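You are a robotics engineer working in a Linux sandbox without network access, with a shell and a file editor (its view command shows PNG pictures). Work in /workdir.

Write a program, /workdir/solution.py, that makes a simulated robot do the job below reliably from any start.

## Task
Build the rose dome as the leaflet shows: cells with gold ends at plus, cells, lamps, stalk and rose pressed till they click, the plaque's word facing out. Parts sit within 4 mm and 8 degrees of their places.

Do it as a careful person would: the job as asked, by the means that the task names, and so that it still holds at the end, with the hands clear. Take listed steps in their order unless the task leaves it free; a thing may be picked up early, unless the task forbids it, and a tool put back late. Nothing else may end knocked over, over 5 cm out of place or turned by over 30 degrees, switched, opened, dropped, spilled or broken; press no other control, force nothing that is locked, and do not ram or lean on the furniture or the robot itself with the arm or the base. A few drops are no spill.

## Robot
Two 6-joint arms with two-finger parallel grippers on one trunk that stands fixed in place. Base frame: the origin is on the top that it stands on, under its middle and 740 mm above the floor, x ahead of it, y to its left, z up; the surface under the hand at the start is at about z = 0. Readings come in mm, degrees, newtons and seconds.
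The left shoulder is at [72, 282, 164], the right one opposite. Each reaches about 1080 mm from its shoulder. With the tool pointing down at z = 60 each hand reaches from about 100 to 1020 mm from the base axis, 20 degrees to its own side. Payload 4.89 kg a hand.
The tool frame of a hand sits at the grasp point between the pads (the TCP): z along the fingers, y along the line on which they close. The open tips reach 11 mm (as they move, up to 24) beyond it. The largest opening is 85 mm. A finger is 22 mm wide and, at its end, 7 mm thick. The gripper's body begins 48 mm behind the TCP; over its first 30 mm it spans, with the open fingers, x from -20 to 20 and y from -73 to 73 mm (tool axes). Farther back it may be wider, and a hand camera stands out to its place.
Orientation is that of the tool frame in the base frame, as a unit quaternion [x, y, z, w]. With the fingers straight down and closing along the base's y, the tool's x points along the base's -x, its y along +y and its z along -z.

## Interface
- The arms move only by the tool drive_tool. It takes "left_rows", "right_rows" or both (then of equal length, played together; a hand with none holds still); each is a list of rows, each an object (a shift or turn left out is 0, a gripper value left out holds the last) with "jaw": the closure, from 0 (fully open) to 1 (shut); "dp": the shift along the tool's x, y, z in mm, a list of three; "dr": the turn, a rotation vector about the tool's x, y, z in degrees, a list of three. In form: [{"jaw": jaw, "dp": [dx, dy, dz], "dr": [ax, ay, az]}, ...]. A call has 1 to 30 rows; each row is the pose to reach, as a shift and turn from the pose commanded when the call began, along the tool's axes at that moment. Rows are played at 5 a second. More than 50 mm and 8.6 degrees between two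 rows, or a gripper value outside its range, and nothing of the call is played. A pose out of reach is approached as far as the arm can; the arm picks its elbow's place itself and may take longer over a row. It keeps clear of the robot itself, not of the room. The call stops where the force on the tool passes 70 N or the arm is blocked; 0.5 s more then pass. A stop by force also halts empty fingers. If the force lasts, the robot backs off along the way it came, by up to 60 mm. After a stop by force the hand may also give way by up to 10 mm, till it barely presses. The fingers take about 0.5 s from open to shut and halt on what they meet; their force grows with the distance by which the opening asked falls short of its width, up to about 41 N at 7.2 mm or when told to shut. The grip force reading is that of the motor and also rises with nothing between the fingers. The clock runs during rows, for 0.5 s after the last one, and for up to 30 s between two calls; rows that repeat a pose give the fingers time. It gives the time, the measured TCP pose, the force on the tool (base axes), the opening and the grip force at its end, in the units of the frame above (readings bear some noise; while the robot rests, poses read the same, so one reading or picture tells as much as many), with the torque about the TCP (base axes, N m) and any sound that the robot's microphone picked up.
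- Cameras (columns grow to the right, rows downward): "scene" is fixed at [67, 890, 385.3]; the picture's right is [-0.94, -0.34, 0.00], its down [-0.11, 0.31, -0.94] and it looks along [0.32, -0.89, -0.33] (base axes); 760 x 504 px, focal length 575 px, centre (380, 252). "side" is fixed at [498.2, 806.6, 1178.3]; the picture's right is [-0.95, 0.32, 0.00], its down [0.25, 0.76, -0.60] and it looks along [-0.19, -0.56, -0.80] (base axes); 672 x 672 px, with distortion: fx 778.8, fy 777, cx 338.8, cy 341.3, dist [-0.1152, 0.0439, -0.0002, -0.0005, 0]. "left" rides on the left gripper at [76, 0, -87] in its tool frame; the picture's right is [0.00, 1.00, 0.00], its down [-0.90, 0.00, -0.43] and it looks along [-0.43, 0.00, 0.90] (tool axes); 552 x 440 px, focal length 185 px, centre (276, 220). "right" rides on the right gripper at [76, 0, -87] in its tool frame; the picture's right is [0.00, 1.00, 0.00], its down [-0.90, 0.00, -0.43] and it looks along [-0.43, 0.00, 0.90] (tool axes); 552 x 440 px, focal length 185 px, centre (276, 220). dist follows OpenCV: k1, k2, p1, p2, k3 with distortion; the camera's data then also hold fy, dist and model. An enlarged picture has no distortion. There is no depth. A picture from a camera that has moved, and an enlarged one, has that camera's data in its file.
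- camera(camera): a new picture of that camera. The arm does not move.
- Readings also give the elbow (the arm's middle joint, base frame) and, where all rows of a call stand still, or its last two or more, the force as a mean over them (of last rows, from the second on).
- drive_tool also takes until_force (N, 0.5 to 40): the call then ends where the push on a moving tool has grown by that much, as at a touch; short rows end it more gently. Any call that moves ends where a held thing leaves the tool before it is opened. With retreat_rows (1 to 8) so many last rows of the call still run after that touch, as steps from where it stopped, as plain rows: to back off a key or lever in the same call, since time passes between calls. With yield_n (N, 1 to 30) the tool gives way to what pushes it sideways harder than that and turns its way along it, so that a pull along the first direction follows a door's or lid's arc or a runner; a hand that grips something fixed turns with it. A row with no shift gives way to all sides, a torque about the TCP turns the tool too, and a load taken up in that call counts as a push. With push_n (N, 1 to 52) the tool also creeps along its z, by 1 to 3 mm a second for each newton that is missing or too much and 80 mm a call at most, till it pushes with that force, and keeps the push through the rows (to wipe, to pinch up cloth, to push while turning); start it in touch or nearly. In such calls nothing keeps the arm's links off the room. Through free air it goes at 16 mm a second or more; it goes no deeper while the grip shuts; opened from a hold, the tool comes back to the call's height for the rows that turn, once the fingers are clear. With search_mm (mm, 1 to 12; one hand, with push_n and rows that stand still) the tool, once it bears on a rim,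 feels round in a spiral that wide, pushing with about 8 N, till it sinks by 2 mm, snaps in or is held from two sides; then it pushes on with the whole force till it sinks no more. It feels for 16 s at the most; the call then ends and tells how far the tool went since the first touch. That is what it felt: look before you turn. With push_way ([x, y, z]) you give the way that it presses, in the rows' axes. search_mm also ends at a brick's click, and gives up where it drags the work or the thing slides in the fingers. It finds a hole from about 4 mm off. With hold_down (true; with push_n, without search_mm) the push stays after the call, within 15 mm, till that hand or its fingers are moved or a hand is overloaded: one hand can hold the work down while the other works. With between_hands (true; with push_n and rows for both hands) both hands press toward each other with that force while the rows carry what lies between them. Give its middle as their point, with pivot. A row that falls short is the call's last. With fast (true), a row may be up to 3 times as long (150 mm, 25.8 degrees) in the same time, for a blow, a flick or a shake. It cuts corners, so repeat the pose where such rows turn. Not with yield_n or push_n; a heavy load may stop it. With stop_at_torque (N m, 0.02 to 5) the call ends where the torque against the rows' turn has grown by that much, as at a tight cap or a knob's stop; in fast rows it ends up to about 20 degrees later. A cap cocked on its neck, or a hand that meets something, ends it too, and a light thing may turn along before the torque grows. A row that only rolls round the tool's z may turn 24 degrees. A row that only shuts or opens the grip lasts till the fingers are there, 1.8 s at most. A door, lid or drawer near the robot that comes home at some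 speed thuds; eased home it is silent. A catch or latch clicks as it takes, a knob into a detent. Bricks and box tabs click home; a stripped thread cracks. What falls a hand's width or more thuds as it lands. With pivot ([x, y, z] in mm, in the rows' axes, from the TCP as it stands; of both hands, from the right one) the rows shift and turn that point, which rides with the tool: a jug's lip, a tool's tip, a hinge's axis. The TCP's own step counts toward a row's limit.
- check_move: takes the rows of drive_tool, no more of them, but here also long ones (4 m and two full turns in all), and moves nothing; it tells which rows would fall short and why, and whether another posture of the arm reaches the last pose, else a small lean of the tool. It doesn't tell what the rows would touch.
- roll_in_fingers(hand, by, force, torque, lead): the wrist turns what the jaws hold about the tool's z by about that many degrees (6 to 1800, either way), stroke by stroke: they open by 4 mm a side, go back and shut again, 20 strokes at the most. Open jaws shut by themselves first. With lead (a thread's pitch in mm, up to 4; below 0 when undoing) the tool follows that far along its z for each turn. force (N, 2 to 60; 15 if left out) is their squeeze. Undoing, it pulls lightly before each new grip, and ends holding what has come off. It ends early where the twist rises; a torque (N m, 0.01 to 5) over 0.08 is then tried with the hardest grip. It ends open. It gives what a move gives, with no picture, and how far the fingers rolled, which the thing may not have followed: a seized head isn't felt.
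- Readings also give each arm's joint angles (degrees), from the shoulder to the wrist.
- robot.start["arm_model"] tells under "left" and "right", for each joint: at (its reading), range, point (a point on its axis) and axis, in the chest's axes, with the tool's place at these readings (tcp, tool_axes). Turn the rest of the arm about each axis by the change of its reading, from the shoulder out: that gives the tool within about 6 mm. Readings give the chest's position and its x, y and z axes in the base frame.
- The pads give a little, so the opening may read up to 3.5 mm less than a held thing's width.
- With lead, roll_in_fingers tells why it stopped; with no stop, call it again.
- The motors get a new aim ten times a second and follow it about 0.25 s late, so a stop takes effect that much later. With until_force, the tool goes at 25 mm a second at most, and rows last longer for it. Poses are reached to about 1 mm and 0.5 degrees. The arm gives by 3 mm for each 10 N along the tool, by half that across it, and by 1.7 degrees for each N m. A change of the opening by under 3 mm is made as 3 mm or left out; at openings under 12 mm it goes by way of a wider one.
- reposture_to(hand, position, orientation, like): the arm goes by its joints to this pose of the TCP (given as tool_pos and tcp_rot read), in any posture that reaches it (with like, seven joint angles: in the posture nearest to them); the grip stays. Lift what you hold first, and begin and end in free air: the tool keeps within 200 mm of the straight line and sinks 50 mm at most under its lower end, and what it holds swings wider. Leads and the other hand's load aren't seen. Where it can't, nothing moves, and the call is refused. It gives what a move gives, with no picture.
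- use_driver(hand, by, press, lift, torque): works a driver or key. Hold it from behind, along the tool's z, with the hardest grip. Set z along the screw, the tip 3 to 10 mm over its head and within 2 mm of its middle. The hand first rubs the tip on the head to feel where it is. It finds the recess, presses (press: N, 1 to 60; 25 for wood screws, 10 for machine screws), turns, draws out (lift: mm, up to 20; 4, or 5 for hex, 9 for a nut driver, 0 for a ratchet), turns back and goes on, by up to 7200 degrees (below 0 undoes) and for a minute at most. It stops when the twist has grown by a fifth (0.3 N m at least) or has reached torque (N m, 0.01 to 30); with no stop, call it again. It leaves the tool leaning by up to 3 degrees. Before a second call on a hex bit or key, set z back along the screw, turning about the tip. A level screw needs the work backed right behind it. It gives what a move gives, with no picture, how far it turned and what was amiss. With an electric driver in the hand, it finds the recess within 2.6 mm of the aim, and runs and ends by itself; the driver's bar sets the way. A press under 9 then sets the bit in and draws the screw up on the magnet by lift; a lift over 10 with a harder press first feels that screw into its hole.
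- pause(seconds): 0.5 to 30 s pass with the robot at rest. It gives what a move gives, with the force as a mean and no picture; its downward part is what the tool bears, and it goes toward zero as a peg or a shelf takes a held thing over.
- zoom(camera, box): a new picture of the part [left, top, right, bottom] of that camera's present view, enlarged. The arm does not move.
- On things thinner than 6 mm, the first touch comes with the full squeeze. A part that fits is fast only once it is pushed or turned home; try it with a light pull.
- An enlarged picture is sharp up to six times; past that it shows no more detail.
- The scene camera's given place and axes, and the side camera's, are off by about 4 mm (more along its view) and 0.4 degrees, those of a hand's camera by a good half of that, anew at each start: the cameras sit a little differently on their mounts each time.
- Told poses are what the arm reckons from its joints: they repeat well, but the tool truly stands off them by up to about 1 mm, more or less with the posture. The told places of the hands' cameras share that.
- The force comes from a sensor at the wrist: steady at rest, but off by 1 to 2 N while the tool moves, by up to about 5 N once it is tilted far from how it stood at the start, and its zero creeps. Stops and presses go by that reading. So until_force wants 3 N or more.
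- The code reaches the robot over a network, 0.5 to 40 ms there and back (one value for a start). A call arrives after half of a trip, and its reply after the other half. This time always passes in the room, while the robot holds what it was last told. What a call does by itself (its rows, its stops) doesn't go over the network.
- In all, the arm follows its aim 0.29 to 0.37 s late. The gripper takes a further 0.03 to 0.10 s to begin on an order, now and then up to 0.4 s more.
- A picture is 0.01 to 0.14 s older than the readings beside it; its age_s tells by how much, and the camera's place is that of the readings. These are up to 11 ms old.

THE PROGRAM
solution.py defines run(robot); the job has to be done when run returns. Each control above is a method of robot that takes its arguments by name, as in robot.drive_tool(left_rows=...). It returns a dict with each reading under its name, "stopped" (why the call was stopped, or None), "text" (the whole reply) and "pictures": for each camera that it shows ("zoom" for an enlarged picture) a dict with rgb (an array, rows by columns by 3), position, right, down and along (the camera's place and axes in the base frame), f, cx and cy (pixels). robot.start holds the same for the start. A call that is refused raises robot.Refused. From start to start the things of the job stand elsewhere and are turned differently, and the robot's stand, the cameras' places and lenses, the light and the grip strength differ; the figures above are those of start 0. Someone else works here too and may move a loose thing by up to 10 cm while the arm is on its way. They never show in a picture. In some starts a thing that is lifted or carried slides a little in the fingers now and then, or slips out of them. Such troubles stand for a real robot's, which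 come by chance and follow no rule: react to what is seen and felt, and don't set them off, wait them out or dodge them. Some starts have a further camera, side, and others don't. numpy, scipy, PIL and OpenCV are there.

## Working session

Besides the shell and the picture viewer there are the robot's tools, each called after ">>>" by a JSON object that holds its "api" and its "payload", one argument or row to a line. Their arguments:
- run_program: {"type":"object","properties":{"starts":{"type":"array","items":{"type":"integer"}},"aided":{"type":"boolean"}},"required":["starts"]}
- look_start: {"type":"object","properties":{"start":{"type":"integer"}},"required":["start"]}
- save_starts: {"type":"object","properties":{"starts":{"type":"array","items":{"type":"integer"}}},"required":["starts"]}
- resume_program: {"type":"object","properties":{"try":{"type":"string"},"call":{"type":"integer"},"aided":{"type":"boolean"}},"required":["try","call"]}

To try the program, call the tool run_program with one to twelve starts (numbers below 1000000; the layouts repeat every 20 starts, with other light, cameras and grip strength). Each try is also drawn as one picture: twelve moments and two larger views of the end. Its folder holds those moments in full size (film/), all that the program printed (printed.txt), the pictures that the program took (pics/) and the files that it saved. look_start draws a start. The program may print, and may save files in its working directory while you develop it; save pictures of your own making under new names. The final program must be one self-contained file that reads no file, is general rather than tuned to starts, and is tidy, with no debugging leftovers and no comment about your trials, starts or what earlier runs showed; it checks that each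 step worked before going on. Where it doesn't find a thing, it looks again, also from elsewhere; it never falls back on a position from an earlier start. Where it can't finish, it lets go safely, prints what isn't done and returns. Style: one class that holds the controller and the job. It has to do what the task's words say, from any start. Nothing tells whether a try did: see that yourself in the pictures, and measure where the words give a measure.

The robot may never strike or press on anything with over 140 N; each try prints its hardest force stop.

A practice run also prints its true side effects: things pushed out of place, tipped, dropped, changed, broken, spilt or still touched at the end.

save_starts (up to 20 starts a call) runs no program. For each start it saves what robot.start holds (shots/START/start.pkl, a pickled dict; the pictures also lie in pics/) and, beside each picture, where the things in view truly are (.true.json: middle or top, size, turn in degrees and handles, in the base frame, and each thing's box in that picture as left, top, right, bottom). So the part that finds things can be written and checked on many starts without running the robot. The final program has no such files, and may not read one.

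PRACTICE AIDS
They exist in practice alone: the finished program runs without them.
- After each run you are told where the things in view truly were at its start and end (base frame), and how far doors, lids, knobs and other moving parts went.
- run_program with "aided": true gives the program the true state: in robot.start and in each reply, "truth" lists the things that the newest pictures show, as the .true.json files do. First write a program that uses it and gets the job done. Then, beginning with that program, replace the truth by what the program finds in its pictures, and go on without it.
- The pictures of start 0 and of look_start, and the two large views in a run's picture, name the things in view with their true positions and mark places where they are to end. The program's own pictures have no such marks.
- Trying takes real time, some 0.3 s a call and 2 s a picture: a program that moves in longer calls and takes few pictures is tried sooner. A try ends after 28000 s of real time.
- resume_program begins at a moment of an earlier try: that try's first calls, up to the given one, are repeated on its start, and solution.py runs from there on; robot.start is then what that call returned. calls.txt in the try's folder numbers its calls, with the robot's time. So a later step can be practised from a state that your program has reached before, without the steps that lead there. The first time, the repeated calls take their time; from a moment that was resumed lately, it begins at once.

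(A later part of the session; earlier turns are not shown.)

```bash
cd /workdir && ls && wc -l src/*.py dev/*.py solution.py && cat src/a_head.py src/b_parts.py
```

```text
dev
mk.sh
pics
runs
shots
solution.py
src
src_bak1
start0
tools_dump.py
   154 src/a_head.py
   222 src/b_parts.py
   255 src/b_vision.py
   217 src/c_motion.py
   189 src/d_look.py
   363 src/e_job.py
     3 src/z_run.py
    38 dev/base0.py
    83 dev/base1.py
     8 dev/data.py
    37 dev/dims.py
     6 dev/ed.py
    32 dev/geo.py
    13 dev/js.py
    42 dev/mock.py
    18 dev/mont.py
    15 dev/ov.py
    22 dev/quick.py
     9 dev/sheet.py
    22 dev/t.py
    56 dev/vis.py
    17 dev/x_cells.py
    50 dev/x_collect.py
   107 dev/x_debug.py
    18 dev/x_survey.py
  1510 solution.py
  3506 total
"""Builds the rose dome: cells, moss deck, lamps, stalk, leaf collar, rose, plaque and glass dome.

Lengths are in mm, angles in degrees, forces in N. A pose is a 4x4 matrix in the robot's base frame.
"""
import contextlib
import itertools
from types import SimpleNamespace

import cv2
import numpy as np
from scipy.spatial.transform import Rotation

X, Y, Z = np.eye(3)
HANDS = ("left", "right")
SIDE = {"left": 1, "right": -1}
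OTHER = {"left": "right", "right": "left"}


# ---------------------------------------------------------------- geometry

def unit(v):
    v = np.asarray(v, float)
    return v / np.maximum(np.linalg.norm(v, axis=-1, keepdims=True), 1e-9)


def length(v):
    return np.linalg.norm(v, axis=-1)


def heading(angle):
    return np.array([np.cos(np.radians(angle)), np.sin(np.radians(angle)), 0.0])


def bearing(v):
    return np.degrees(np.arctan2(v[1], v[0]))


def angle_between(a, b):
    return np.degrees(np.arccos(np.clip(unit(a) @ unit(b), -1, 1)))


def wrap(angle, period=360):
    return (angle + period / 2) % period - period / 2


def shift(*v):
    pose = np.eye(4)
    pose[:3, 3] = v if len(v) == 3 else v[0]
    return pose


def turn(axis, angle=1.0):
    """Rotation about the axis by the angle times the axis' length."""
    pose = np.eye(4)
    pose[:3, :3] = cv2.Rodrigues(np.radians(np.asarray(axis, float) * angle))[0]
    return pose


def frame(origin, z, x):
    """Pose at the origin with the given z axis and its x axis as near to x as can be."""
    z = unit(z)
    y = unit(np.cross(z, x))
    pose = shift(origin)
    pose[:3, :3] = np.column_stack([np.cross(y, z), y, z])
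    return pose


def inverse(pose):
    back = np.eye(4)
    back[:3, :3] = pose[:3, :3].T
    back[:3, 3] = -pose[:3, :3].T @ pose[:3, 3]
    return back


def place(pose, points=(0, 0, 0)):
    return np.asarray(points, float) @ pose[:3, :3].T + pose[:3, 3]


def twist(pose):
    """Shift and rotation vector of a pose."""
    return pose[:3, 3].copy(), Rotation.from_matrix(pose[:3, :3]).as_rotvec(degrees=True)


def between(start, goal, step=40.0):
    """Poses along the straight line to the goal, the start left out."""
    move, spin = twist(inverse(start) @ goal)
    count = int(max(1, np.ceil(length(move) / step), np.ceil(length(spin) / 7.0)))
    return [start @ shift(move * k / count) @ turn(spin, k / count) for k in range(1, count + 1)]


def thinned(poses, count):
    return [poses[int(round(k))] for k in np.linspace(0, len(poses) - 1, min(count, len(poses)) + 1)[1:]]


def raised(pose, height):
    return shift(0, 0, height) @ pose


def drawn_back(tool, distance):
    return tool @ shift(0, 0, -distance)


def moved_spheres(pose, spheres):
    return np.column_stack([place(pose, spheres[:, :3]), spheres[:, 3]])


def lathe(*profile, at=(0, 0)):
    """Points on circles given as (radius, height)."""
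    around = np.linspace(0, 2 * np.pi, 60, endpoint=False)
    return np.vstack([np.column_stack([at[0] + r * np.cos(around), at[1] + r * np.sin(around), np.full(60, z)])
                      for r, z in profile])


def cuboid(xs, ys, zs):
    return np.array(list(itertools.product(xs, ys, zs)), float)


# ---------------------------------------------------------------- the hand

PAD, TIP, WIDEST = 11.0, 24.0, 85.0


def tool_down(point, yaw=0.0, lean=0.0):
    """Tool pose with the fingers down and the camera behind them as seen along the yaw."""
    return shift(point) @ turn(Z, yaw) @ turn(Y, 180.0 - lean)


def finger_reach(opening):
    """How far the finger tips stand beyond the TCP."""
    return np.interp(opening, [0, 9, 17, 25, 34.4, 51, 68.5, 85], [23.8, 24.2, 24.1, 23.8, 23, 20.7, 16.9, 10.8])


def finger_spheres(opening):
    """Small spheres (x, y, z, radius) that outline the fingers in the tool's frame."""
    section = [(0, 0, 0), (3.2, 0, 0), (6.4, 0, 0), (0, 6, 1), (6.4, 6, 1), (12.8, 6, 1),
               (0, 14, 1.5), (12.8, 14, 1.5), (0, 25, 1.5), (12.8, 25, 1.5), (14, 36, 6)]
    return np.array([(x, side * (opening / 2 + out), finger_reach(opening) - back, radius)
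                     for x in np.linspace(-PAD, PAD, 5) for side in (1, -1) for out, back, radius in section])


def gripper_spheres(opening):
    knuckle = 41 + 11 * opening / WIDEST
    return np.array([(0, y, -63, 22) for y in (-knuckle, -20, 20, knuckle)]
                    + [(0, 0, -105, 44), (45, 0, -100, 22), (80, 0, -98, 26)], float)


def finger_solids(opening):
    """Convex pieces that cover the fingers as their camera sees them."""
    half, tip, across = opening / 2, finger_reach(opening), (-PAD - 0.5, PAD + 0.5)
    pieces = [cuboid(across, (half - 0.3, half + 7), (tip + 0.4, tip - 38)),
              cuboid(across, (half, half + 13.5), (tip - 5, tip - 38)),
              np.vstack([cuboid((-14, 14), (half + 4, half + 26), (tip - 24,)), cuboid((-20, 20), (12, 75), (-55,))])]
    return [piece * (1, side, 1) for piece in pieces for side in (1, -1)]


# ---------------------------------------------------------------- the kit

def solid(colour, points, count=40, slack=0.25):
    """A convex piece of a part. slack: how far its true outline may stray from the model's."""
    return SimpleNamespace(colour=colour, points=points, count=count, slack=slack, sign=1, flat=0)


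def patch(colour, points, count=20, sign=1, slack=0.25):
    """A level patch that is seen from above; with sign=-1 it is a gap in that colour."""
    return SimpleNamespace(colour=colour, points=points, count=count, slack=slack, sign=sign, flat=1)


def leaf(way):
    along = np.array([6.5, 11, 17, 24, 32, 40, 49.3])
    half = np.array([2.2, 7.6, 11.5, 13.5, 12.6, 8.8, 0])
    rise = np.array([2.9, 4.8, 7.3, 9.5, 9.8, 10, 8.4])
    return np.vstack([np.column_stack([way * along, side * half, rise]) for side in (1, -1)])


def post(radius, low, high, at=(0, 0), bore=None):
    return (*at, 0, 0, radius, low, high, radius - bore if bore else np.inf)


def slab(half, low, high, at=(0, 0)):
    return (*at, *half, 0, low, high, np.inf)


def pinch(low, lean=0, across=0.0):
    """Tool pose in a part's frame, with the finger tips' lowest corner at the height low.

    The tool leans in the plane of its pads; the part's axis passes the tips by across off their middle.
    """
    tool = tool_down((0, 0, 0), 0, lean) @ shift(-across, 0, -TIP)
    return raised(tool, low - place(tool, [(-PAD, 0, TIP), (PAD, 0, TIP)])[:, 2].min())


def pinch_standing(low, leans, price=0.0):
    return [(price, pinch(low, lean, 7 * np.tan(np.radians(lean)))) for lean in leans]


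def pinch_lying(low, radius, prices):
    """Slanted grips of a lying rod that stay off what it lies on and let the rod be set upright."""
    return [(price, pinch(low, lean, (radius - 1.2) / np.cos(np.radians(lean)) - PAD)) for lean, price in prices.items()]


def pinch_across(height, depth, price=0.0):
    """Grips square to the axis, with the finger tips that far past it."""
    return [(price, drawn_back(tool_down((0, 0, height), 0, 90), TIP - depth) @ turn(Z, roll)) for roll in (0, 180)]


def pinch_ball(height, depth):
    """Grips of a ball on the axis from all sides, with the finger tips that far past its middle."""
    return [(0.3 * (lean != 0), drawn_back(tool_down((0, 0, height), 0, lean), TIP - depth)) for lean in range(-165, 181, 15)]


def pinch_ends(size, depth, aside):
    """Grips of a rod by its two ends, with the pads' middle that far beside its axis."""
    tool = shift(0, aside, size / 2) @ drawn_back(tool_down((0, 0, 0), 0, 90), TIP - depth)
    return [(2.5, tool @ turn(Z, roll), size) for roll in (90, -90)]


def kind_of(name, shapes, hull, **traits):
    """A kind of thing, in a frame whose z is its axis and points up once it is fitted.

    colour, contrasts, breadth, area, marked, spot: the patch that it makes in a picture, the shapes that make it and
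    their middle. rests: how it may lie (attitude, height of the spot, yaws to the patch's long axis).
    hull: posts and slabs that hold it. spins: the turns about its axis that leave it as it is.
    grips: (price, tool pose). width: between the pads. squeeze, release: the openings that hold it and free it.
    entry: how far over its seat it meets the rim of what takes it. hover: from how high it must come straight down.
    inside: below which height over its seat it has passed that rim. early: how high over its seat it is let go.
    press: how hard it may be pressed while it is held. shown: how much of its outline shows once it is fitted.
    button: for a part that clicks, the height of the face to press on and the fingers' opening for that.
    """
    usual = dict(contrasts=(0.5,), marked=(0,), spread=(20, 20, 8, 20, 20, 40), spins=range(0, 360, 15), spot=(0, 0, 0),
                 grips=(), laid=UPRIGHT, squeeze=0, early=0, press=0, button=None, hover=30, shown=0.35)
    kind = SimpleNamespace(name=name, shapes=shapes, hull=np.array(hull, float), **{**usual, **traits})
    kind.grips = [(*grip, kind.width)[:3] for grip in kind.grips]
    kind.round = len(kind.spins) > 2
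    kind.skin = np.vstack([shape.points[::3] if len(shape.points) > 20 else shape.points for shape in shapes])
    kind.size = np.ptp(kind.skin, axis=0).max()
    return kind


def board_of(name, blocks, others):
    shapes = [patch("light", cuboid((x - 15, x + 15), (y - 15, y + 15), (20,)), 24) for x, y in blocks]
    hull = [slab((150, 120), 0, BOARD), *[slab((15, 15), 0, 20, at) for at in blocks], *others]
    return kind_of(name, [solid("dark", cuboid((-150, 150), (-120, 120), (0, BOARD)), 120, 0.5), *shapes], hull,
                   colour="dark", face=shift(0, 0, BOARD), half=(150, 120))


BOARD = 8
SOCKETS = (-36, 0, 36)
BAYS = (28, -28)
UPRIGHT, LYING = np.eye(4), turn(Y, 90)
EITHER_WAY, ANY_WAY = (0, 180), range(0, 360, 45)
ON_TABLE = (20, 20, 0.01, 0.01, 0.01, 20)

LEAFLET = SimpleNamespace(colour="white", face=turn(Y, -54) @ shift(163, 0, 0), half=(163, 210), height=265, depth=200)
BOARDS = {
    "left": board_of("parts board", [(-45, 45), (-45, -45)],
                     [slab((13, 3), 0, 16, (-110, y)) for y in (-61, -29, 29, 61)]),
    "right": board_of("trimmings board", [(-25, 75)],
                      [post(2.5, 0, 21, (-25, -35)), post(2.5, 0, 21, (-105, 70)), slab((7, 18), 0, 18, (-105, -40))])}

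BASE = kind_of("base", [
    solid("walnut", lathe((69.6, 0), (69.6, 27), (66.8, 30)), 90),
    solid("walnut", cuboid((-31.7, 31.7), (-96.6, -60), (0, 16)), 50),
    patch("dark", cuboid((-25.8, 25.8), (-87.35, -84.6), (16,)), 24),
    *[patch("dark", lathe((2.75 if x == 0 else 2.2, 30), at=(x, 0)), 14) for x in SOCKETS],
    *[patch("light", cuboid((26 * x, 29 * x), (21.5 * y, 34.5 * y), (20.1,)), 10) for x in (1, -1) for y in (1, -1)]],
    [post(70, 0, 6), post(70, 0, 24, bore=49), post(70, 0, 30, bore=61), slab((32, 14), 0, 16, (0, -83)),
     *[post(8, 0, 30, (x, 0)) for x in SOCKETS]],
    colour="redwood", breadth=190, area=(9000, 24000), marked=(0, 1), spot=(0, -8, 18), spins=(0,),
    rests=[(UPRIGHT, 14, range(0, 360, 15))], spread=ON_TABLE)
CELL = kind_of("cell", [
    solid("blue", lathe((6.95, -25), (6.95, 10.75)), 60),
    solid("brass", lathe((6.95, 10.75), (6.95, 23.6)), 30)],
    [post(7, -25, 25)],
    colour="blue", breadth=40, area=(120, 750), spot=(0, 0, -7), rests=[(LYING, 7, EITHER_WAY)],
    spins=np.arange(0, 360, 7.5), grips=pinch_across(0, 4.5) + pinch_across(0, 3, 2),
    laid=LYING, width=14, release=17.5, early=6, entry=13.5, inside=8.5, button=(7, 0))
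DECK = kind_of("deck", [
    solid("green", lathe((52.55, 0.8), (52.55, 3.9)), 90),
    solid("green", lathe((15, 3.9), (15, 18))),
    patch("green", lathe((8.45, 18.2)), 20, sign=-1),
    *[patch("green", lathe((8.7, 3.9), at=(x, 0)), 24, sign=-1) for x in (-35.9, 35.9)]],
    [post(53, 0, 4), post(15, 4, 18)],
    colour="green", breadth=150, area=(4500, 11000), spot=(0, 0, 4), spins=EITHER_WAY,
    rests=[(UPRIGHT, 6, range(0, 180, 15))],
    grips=[(abs(yaw) / 90, turn(Z, yaw) @ pinch(7)) for yaw in range(-90, 90, 15)], width=30, release=40, entry=6, inside=3)
LAMP = kind_of("lamp", [
    solid("white", lathe((7, 9.9), (7, 24)), 44),
    solid("white", lathe((0.9, 0.2), (1.7, 1.7), (1.7, 9.9)), 16, 0.4),
    solid("brass", lathe((5, 24), (4.7, 27), (1.8, 29)), 24)],
    [post(2, 0, 10), post(7, 10, 24), post(5, 24, 29)],
    colour="white", contrasts=(0.4, 0.9), breadth=26, area=(70, 400), spot=(0, 0, 16.5), rests=[(LYING, 7, ANY_WAY)],
    spread=(20, 20, 8, 5, 5, 40),
    grips=pinch_lying(10.2, 7, {30: 0, 38: 0.4, 24: 0.5, 46: 1.2}) + pinch_standing(12, (0,))
    + pinch_across(17, 4) + pinch_across(11, 4, 1) + pinch_across(23, 4, 1) + pinch_ends(29, 4, 6) + pinch_ends(29, 4, -6),
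    laid=LYING, width=14, release=22, entry=10, inside=8.2, press=18, button=(29, 0))
STALK = kind_of("stalk", [
    solid("green", lathe((6.4, 10.8), (6.4, 35)), 44),
    solid("green", lathe((2.4, 35), (2.4, 72.7), (1, 75.7)), 50)],
    [post(6.5, 10, 35), post(2.5, 0, 76)],
    colour="green", breadth=40, area=(80, 800), marked=(0, 1), spot=(0, 0, 34),
    rests=[(UPRIGHT, 40, (0,)), (LYING, 6, EITHER_WAY)],
    grips=[(*grip, 5) for grip in pinch_standing(37, (0, 15, -15))]
    + pinch_lying(23, 6.4, {30: 1, 38: 1.4}) + pinch_across(24, 4),
    laid=LYING, width=13, release=22, entry=10, inside=8.2, press=18, button=(35, 8.5), hover=35, shown=0)
COLLAR = kind_of("collar", [
    solid("green", lathe((6.6, 0), (6.6, 16.2)), 40),
    *[solid("green", leaf(way), 36, 0.5) for way in (1, -1)],
    patch("dark", lathe((2.7, 16.2)), 20)],
    [post(6.5, 0, 16), *[post(r, 4, 11, (x, 0)) for x, r in ((-38, 11), (-22, 13.5), (22, 13.5), (38, 11))]],
    colour="green", breadth=60, area=(450, 2300), marked=(0, 1, 2), spot=(0, 0, 8), spins=EITHER_WAY,
    rests=[(UPRIGHT, 8, (0,)), (turn(X, 55), 8, EITHER_WAY), (turn(Y, 15), 8, EITHER_WAY)],
    grips=[(0, pinch(5.5)), (1, pinch(8)),
           *[(2, turn(Z, yaw) @ pinch(9.5, lean, 8 * np.sign(lean)))
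             for yaw in (90, 60, 120) for lean in (0, 20, -20, 35, -35, 50, -50)]],
    width=13, release=24, entry=42, inside=3, hover=55, shown=0.15)
ROSE = kind_of("rose", [
    solid("red", lathe((10, 12), (15.7, 19), (20.7, 28), (23.4, 38), (23.7, 45), (20.9, 51)), 60, 1.2),
    solid("green", lathe((8.3, 0), (8.3, 11)), 50)],
    [post(8.5, 0, 12), post(25, 12, 53)],
    colour="red", breadth=90, area=(1000, 2600), spot=(0, 0, 35), spread=(20, 20, 8, 2, 2, 40),
    rests=[(UPRIGHT, 35, (0,)), (turn(Y, 68), 24, ANY_WAY), (turn(Y, 180), 18, (0,))], grips=pinch_ball(39, 13),
    laid=turn(Y, 68), width=50, squeeze=44, release=62, entry=11, inside=7.5, press=14, button=(52, 0))
PLAQUE = kind_of("plaque", [
    solid("brass", cuboid((-24.85, 24.85), (-1.05, 1.05), (0.3, 27.9)), 90),
    solid(None, cuboid((-19, 19), (-7, 7), (0, 10)))],
    [slab((25, 1), 0, 28)],
    colour="brass", contrasts=(0.4,), breadth=60, area=(50, 1600), spot=(0, 0, 19), spins=(0,),
    rests=[(UPRIGHT, 23, (0,)), (turn(X, 90), 1, (0,))],
    grips=[(0, turn(Z, yaw) @ pinch(19.5, lean)) for yaw in EITHER_WAY for lean in (20, -20, 28, -28, 36, -36, 44, -44)],
    width=2, release=14, entry=10, inside=3.5)
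DOME = kind_of("dome", [
    solid("brass", lathe((10.7, 142.7), (10.7, 156.9), (5, 160)), 40, 0.4),
    solid("brass", lathe((59.3, 1.7), (59.3, 9.3)), 100)],
    [post(60, 0, 125), post(45, 125, 143), post(11, 143, 160)],
    colour="brass", contrasts=(0.4,), breadth=60, area=(150, 800), spot=(0, 0, 151), rests=[(UPRIGHT, 153, (0,))],
    grips=pinch_standing(143, (0,)), width=21.5, release=40, entry=6, inside=3, hover=130)
PARTS = (DOME, DECK, ROSE, COLLAR, CELL, STALK, LAMP, PLAQUE)

STEPS = (*[(CELL, frame((0, bay, 13.5), X, -Z)) for bay in BAYS], (DECK, shift(0, 0, 24)),
         (LAMP, shift(SOCKETS[0], 0, 20)), (LAMP, shift(SOCKETS[2], 0, 20)), (STALK, shift(0, 0, 20)),
         (COLLAR, shift(0, 0, 54.5)), (ROSE, shift(0, 0, 85.5)), (PLAQUE, shift(0, -86, 6)), (DOME, shift(0, 0, 24)))

PARKING_SPOT = (250, 200, 650)
SURVEY_SPOTS = ((340, 270, 450), (400, 120, 420), (400, 400, 420))
CAMERA_PLAY = (1.6, 1.6, 3.2, 0.25, 0.25, 0.25)
IN_FINGERS = (2, 0.8, 2, 1, 5, 1)
APPROACH, LIFT, OVERHEAD, CRAMPED = 45, 40, 70, 290
STIFFNESS, HARDEST_PRESS = 2.7, 48
SURE, WORD_CONTRAST = 0.45, 0.15
ATTEMPTS, TAPS, TAP_PITCH = 10, 12, 0.9


def spot_of(thing):
    return place(thing.pose, thing.kind.spot)


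def hands_for(thing):
    """Both hands, the nearer first."""
    return HANDS if spot_of(thing)[1] > 0 else HANDS[::-1]


def distance_to(thing, points):
    """How far the points are from the thing's hull; below zero inside it."""
    local, hull = place(inverse(thing.pose), points)[:, None], thing.kind.hull
    aside = abs(local[..., :2] - hull[:, :2]) - hull[:, 2:4]
    out = length(np.maximum(aside, 0)) + np.minimum(aside.max(-1), 0) - hull[:, 4]
    out = np.maximum(out, -out - hull[:, 7])
    over = np.maximum(hull[:, 5] - local[..., 2], local[..., 2] - hull[:, 6])
    return np.where((out > 0) & (over > 0), np.hypot(out, over), np.maximum(out, over)).min(1)


def centred(grip, planned):
    """The grip as the closing pads leave it: as planned across them, as it was along them."""
    move = place(grip) - place(planned)
    return shift(move * (1, 0, 1)) @ planned
```

```bash
cd /workdir && cat src/b_vision.py
```

```text
# ---------------------------------------------------------------- pictures

def ramp(value, low, high):
    return np.clip((value - low) / (high - low), 0, 1)


# Each colour field rises by about 1 on entering that colour. u = log(R/G), v = log(G/B), b = log(brightness).
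FIELDS = {
    "blue": lambda u, v, b: ramp(-u - v, -0.2, 0.55),
    "green": lambda u, v, b: ramp(0.3 * v - u, -0.08, 0.25),
    "brass": lambda u, v, b: ramp(v - np.maximum(0, u - 0.42), 0.25, 0.6) * ramp(u, -0.14, -0.06),
    "red": lambda u, v, b: np.maximum(ramp(u - v, 0.35, 1.0), ramp(b - 0.4 * u, 3.3, 2.7)),
    "walnut": lambda u, v, b: 2.0 * np.clip(u - v, -0.1, 0.3) - 0.7 * b,
    "redwood": lambda u, v, b: ramp(u - v, 0.06, 0.2),
    "white": lambda u, v, b: b - 2.0 * np.clip(u + v, 0.0, 0.5),
    "dark": lambda u, v, b: -1.3 * b,
    "light": lambda u, v, b: 1.3 * b,
}
TABLE_TINT = np.array([1.185, 1.0, 0.78])


def camera_pose(picture):
    return frame(picture["position"], picture["along"], picture["right"])


def white_balance(rgb):
    """Gains that give the wood, which fills most of an overview, its usual tint."""
    pixels = rgb[::5, ::5].reshape(-1, 3) + 1.0
    pixels = pixels[(pixels.max(1) < 245) & (pixels.sum(1) > np.percentile(pixels.sum(1), 25))]
    return TABLE_TINT / np.median(pixels / pixels[:, 1:2], axis=0)


def stitched(tiles):
    """One picture from equally enlarged parts of one camera's view."""
    cx, cy = (max(tile[key] for tile in tiles) for key in ("cx", "cy"))
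    height, width = tiles[0]["rgb"].shape[:2]
    size = (width + int(max(cx - tile["cx"] for tile in tiles)), height + int(max(cy - tile["cy"] for tile in tiles)))
    rgb = np.zeros((size[1], size[0], 3), np.uint8)
    for tile in tiles:
        offset = np.float32([[1, 0, cx - tile["cx"]], [0, 1, cy - tile["cy"]]])
        rgb = cv2.warpAffine(tile["rgb"], offset, size, rgb, cv2.INTER_LINEAR, cv2.BORDER_TRANSPARENT)
    return dict(tiles[0], rgb=rgb, cx=cx, cy=cy)


def make_view(picture, gains, camera, covered=()):
    """A picture as colour coordinates, with its camera's pose and the solids of the hand that hide parts of it."""
    red, green, blue = np.log(cv2.GaussianBlur(picture["rgb"].astype(np.float32), (0, 0), 1.0) * np.float32(gains) + 10).T
    view = SimpleNamespace(colour=((red - green).T, (green - blue).T, ((red + green + blue) / 3).T), fields={},
                           camera=camera, f=picture["f"], centre=np.array([picture["cx"], picture["cy"]]) - 0.5,
                           free=np.ones(red.T.shape, np.uint8))
    for solid in covered:
        cv2.fillConvexPoly(view.free, cv2.convexHull(project(view, solid).astype(np.int32)), 0)
    return view


def field(view, colour):
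    if colour not in view.fields:
        view.fields[colour] = np.ascontiguousarray(FIELDS[colour](*view.colour), np.float32)
    return view.fields[colour]


def project(view, points):
    seen = place(inverse(view.camera), points)
    return view.centre + view.f * seen[..., :2] / np.maximum(seen[..., 2:], 1.0)


def sight(view, pixels):
    flat = (np.asarray(pixels, float) - view.centre) / view.f
    return np.concatenate([flat, np.ones_like(flat[..., :1])], -1) @ view.camera[:3, :3].T


def on_level(view, pixels, height):
    way = sight(view, pixels)
    return place(view.camera) + way * (height - view.camera[2, 3]) / np.minimum(way[..., 2:], -1e-3)


def sample(image, pixels):
    pixels = np.asarray(pixels, np.float32)
    grid = pixels.reshape(-1, pixels.shape[-2], 2)
    return cv2.remap(image, grid, None, cv2.INTER_LINEAR, borderMode=cv2.BORDER_REPLICATE).reshape(pixels.shape[:-1])


def in_sight(view, pixels):
    inside = ((pixels > 2) & (pixels < np.array(view.free.shape[::-1]) - 3)).all(-1)
    return inside & (sample(view.free, pixels) > 0)


# ---------------------------------------------------------------- fitting models to pictures

def contour(kind, pose, view):
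    """Points of the model's visible outlines: (shape, point, pixel, outward normal) for each shape."""
    eye = place(inverse(pose), place(view.camera))
    hulls = []
    for shape in kind.shapes:
        pixels = project(view, place(pose, shape.points))
        order = cv2.convexHull(pixels.astype(np.float32), returnPoints=False)[:, 0]
        corners = pixels[order]
        sides = np.roll(corners, -1, 0) - corners
        hulls.append((shape.points[order], corners, sides, unit(sides[:, ::-1] * (1, -1))))
    for shape, (points, corners, sides, normals) in zip(kind.shapes, hulls):
        if shape.colour is None or (shape.flat and eye[2] < points[0, 2]):
            continue
        run = np.concatenate([[0], np.cumsum(length(sides))])
        at = (np.arange(shape.count) + 0.5) * run[-1] / shape.count
        side = np.minimum(np.searchsorted(run, at, "right") - 1, len(sides) - 1)
        share = ((at - run[side]) / np.maximum(length(sides[side]), 1e-6))[:, None]
        local = points[side] * (1 - share) + np.roll(points, -1, 0)[side] * share
        pixels = project(view, place(pose, local))
        shown = in_sight(view, pixels)
        for other, (_, rim, _, outward) in zip(kind.shapes, hulls):
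            if other is not shape and not other.flat:
                inside = (pixels @ outward.T - (rim * outward).sum(1)).max(1) < 1.5
                nearer = (eye[2] - local[:, 2]) * (other.points[:, 2].mean() - local[:, 2]) > 0
                shown &= ~(inside & (nearer | (other.colour == shape.colour and not shape.flat)))
        if shown.any():
            yield shape, place(pose, local[shown]), pixels[shown], normals[side][shown]


def edges(kind, pose, view, span):
    """Looks for the model's edges within the span. Rows: point, normal of the edge's plane, gap, weight, found."""
    rows = [np.zeros((0, 9))]
    for shape, points, pixels, normals in contour(kind, pose, view):
        size = place(inverse(view.camera), points)[:, 2] / view.f
        half = int(np.clip(span / size.mean(), 4, 18)) + 3
        step = max(1.0, span / size.mean() / 18)
        offsets = np.arange(-half, half + 1) * step
        profile = shape.sign * sample(field(view, shape.colour), pixels[:, None] + offsets[:, None] * normals[:, None])
        fall = (profile[:, :-4] + profile[:, 1:-3] - profile[:, 3:-1] - profile[:, 4:]) / 2
        best = 1 + np.argmax(fall[:, 1:-1] * np.exp(-0.5 * (offsets[3:-3] / offsets[-3]) ** 2), axis=1)
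        before, peak, after = (fall[np.arange(len(best)), best + k] for k in (-1, 0, 1))
        fine = np.clip((after - before) / np.maximum(2 * (2 * peak - before - after), 1e-6), -1, 1)
        found = pixels + (offsets[2:-2][best] + fine * step)[:, None] * normals
        plane = unit(np.cross(sight(view, found + normals[:, ::-1] * (-1, 1)), sight(view, found)))
        gap = -((points - place(view.camera)) * plane).sum(1)
        strength = ramp(peak, 0.06, 0.3) * (peak >= np.maximum(before, after))
        noise = np.hypot(shape.slack, size)
        rows.append(np.column_stack([points, plane, gap, 1 / noise, strength]))
    return np.vstack(rows)


def fit(kind, seed, views, spread, spans=(8, 5, 3, 2, 1.2), mount=None):
    """Fits the model's pose to the views. spread: how far each of the six coordinates may stray from the seed.

    With mount (the like for the camera), the cameras' common error is fitted too and the views are corrected.
    Returns the pose, the share of the outline that the pictures bear out, and the cameras' correction.
    """
    pose, correction, rows = seed, np.eye(4), np.zeros((0, 9))
    stiffness = 1 / np.square(np.concatenate([spread, mount or ()]))
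    moved = np.zeros(len(stiffness))
    for span in spans:
        middle = place(pose, kind.spot)
        matches = [edges(kind, pose, view, span) for view in views]
        rows = np.vstack(matches)
        if len(rows) < 12:
            return pose, 0.0, correction
        point, plane, gap, weight, strength = rows[:, :3], rows[:, 3:6], rows[:, 6], rows[:, 7], rows[:, 8]
        slopes = np.hstack([plane, np.radians(np.cross(point - middle, plane))])
        if mount:
            slopes = np.hstack([slopes, np.vstack([
                -np.hstack([m[:, 3:6] @ v.camera[:3, :3],
                            np.radians(np.cross(m[:, :3] - place(v.camera), m[:, 3:6])) @ v.camera[:3, :3]])
                for m, v in zip(matches, views)])])
        change = np.zeros(len(moved))
        for scale in span * np.array([0.8, 0.5, 0.3, 0.2, 0.15]):
            miss = (gap - slopes @ change) / np.hypot(scale, 1 / weight)
            trust = 0.2 * strength * weight ** 2 / (1 + miss ** 2) ** 2
            change = np.linalg.solve(slopes.T * trust @ slopes + np.diag(stiffness), slopes.T * trust @ gap - stiffness * moved)
        moved += change
        pose = shift(middle + change[:3]) @ turn(change[3:6]) @ shift(-middle) @ pose
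        if mount:
            nudge = shift(change[6:9]) @ turn(change[9:])
            correction = correction @ nudge
            for view in views:
                view.camera = view.camera @ nudge
        rows[:, 6] -= slopes @ change
    return pose, float(np.mean(rows[:, 8] * np.exp(-0.125 * (rows[:, 6] * rows[:, 7]) ** 2))), correction


def blobs(kind, view):
    """Outlines of the patches that stand out in the part's colour."""
    size = view.camera[2, 3] / view.f
    box = lambda mm: np.ones((int(mm / size) | 1,) * 2, np.uint8)
    relief = cv2.morphologyEx(field(view, kind.colour), cv2.MORPH_TOPHAT, box(kind.breadth))
    for contrast in kind.contrasts:
        mask = cv2.morphologyEx((relief > contrast).astype(np.uint8) & view.free, cv2.MORPH_CLOSE, box(3))
        yield from (outline for outline in cv2.findContours(mask, cv2.RETR_EXTERNAL, cv2.CHAIN_APPROX_NONE)[0] if len(outline) > 12)


def overlap(kind, pose, view, outline):
    """How well the pieces that give the part its colour cover the outlined patch."""
    model, seen = np.zeros((2,) + view.free.shape, np.uint8)
    for index in kind.marked:
        hull = cv2.convexHull(np.round(project(view, place(pose, kind.shapes[index].points))).astype(np.int32))
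        cv2.fillConvexPoly(model, hull, 1)
    cv2.drawContours(seen, [outline], 0, 1, -1)
    return np.count_nonzero(model & seen) / max(np.count_nonzero((model | seen) & view.free), 1)


def seeds(kind, view, outline, level):
    """The poses at rest in which the part could make the outlined patch."""
    moments = cv2.moments(outline)
    if moments["m00"] < 8:
        return
    pixel = np.array([moments["m10"], moments["m01"]]) / moments["m00"]
    for attitude, height, yaws in kind.rests:
        spot = on_level(view, pixel, height + level)
        way = sight(view, pixel)
        area = moments["m00"] * (length(spot - place(view.camera)) / view.f) ** 2 / length(way) ** 3
        if kind.area[0] < area < kind.area[1]:
            flat = on_level(view, outline[:, 0], spot[2])[:, :2]
            long = bearing(np.linalg.eigh(np.cov(flat.T))[1][:, 1])
            for yaw in yaws:
                yield shift(spot) @ turn(Z, long + yaw) @ attitude @ shift(-np.array(kind.spot))


def detect(kind, views, allowed, level):
    """The things of this kind that the views show lying at about that level, the surest first."""
    found = []
    for outline in blobs(kind, views[0]):
        spread = kind.spread if len(views) > 1 else np.minimum(kind.spread, (20, 20, 3, 6, 6, 40))
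        rate = lambda result: (result[1] * overlap(kind, result[0], views[0], outline) ** 0.5, result[0])
        rough = [rate(fit(kind, seed, views, spread, (12, 8, 4)))
                 for seed in seeds(kind, views[0], outline, level) if allowed(place(seed, kind.spot))]
        rough.sort(key=lambda entry: -entry[0])
        fine = [rate(fit(kind, pose, views, spread, (4, 3, 2, 1.2))) for _, pose in rough[:3]]
        found += [max(fine, key=lambda entry: entry[0])] if fine else []
    things = []
    for score, pose in sorted(found, key=lambda entry: -entry[0]):
        if all(length(place(pose, kind.spot) - place(other.pose, kind.spot)) > 10 for other in things):
            things.append(SimpleNamespace(kind=kind, pose=pose, score=score))
    return things


def locate(panel, views, xs, ys):
    """Searches the table for a large rectangular panel that faces the robot."""
    around = np.linspace(-1, 1, 12)
    ring = np.vstack([cuboid(around, (-1, 1), (0,)), cuboid((-1, 1), around, (0,))])
    grid = cuboid(xs, ys, (0,))[:, None]
    best = (-np.inf, None)
    for yaw in range(-30, 31, 3):
        rims = [grid + place(turn(Z, yaw) @ panel.face, ring * (np.append(panel.half, 0) + rim)) for rim in (-5, 5)]
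        score = np.zeros(len(grid))
        for view in views:
            inner, outer = (project(view, rim) for rim in rims)
            step = sample(field(view, panel.colour), inner) - sample(field(view, panel.colour), outer)
            score += (np.clip(step, -0.4, 0.4) * (in_sight(view, inner) & in_sight(view, outer))).sum(1)
        if score.max() > best[0]:
            best = (score.max(), shift(grid[score.argmax(), 0]) @ turn(Z, yaw))
    return best[1]


def brightness(view, pose, points):
    return sample(field(view, "light"), project(view, place(pose, points))[None])[0]
```

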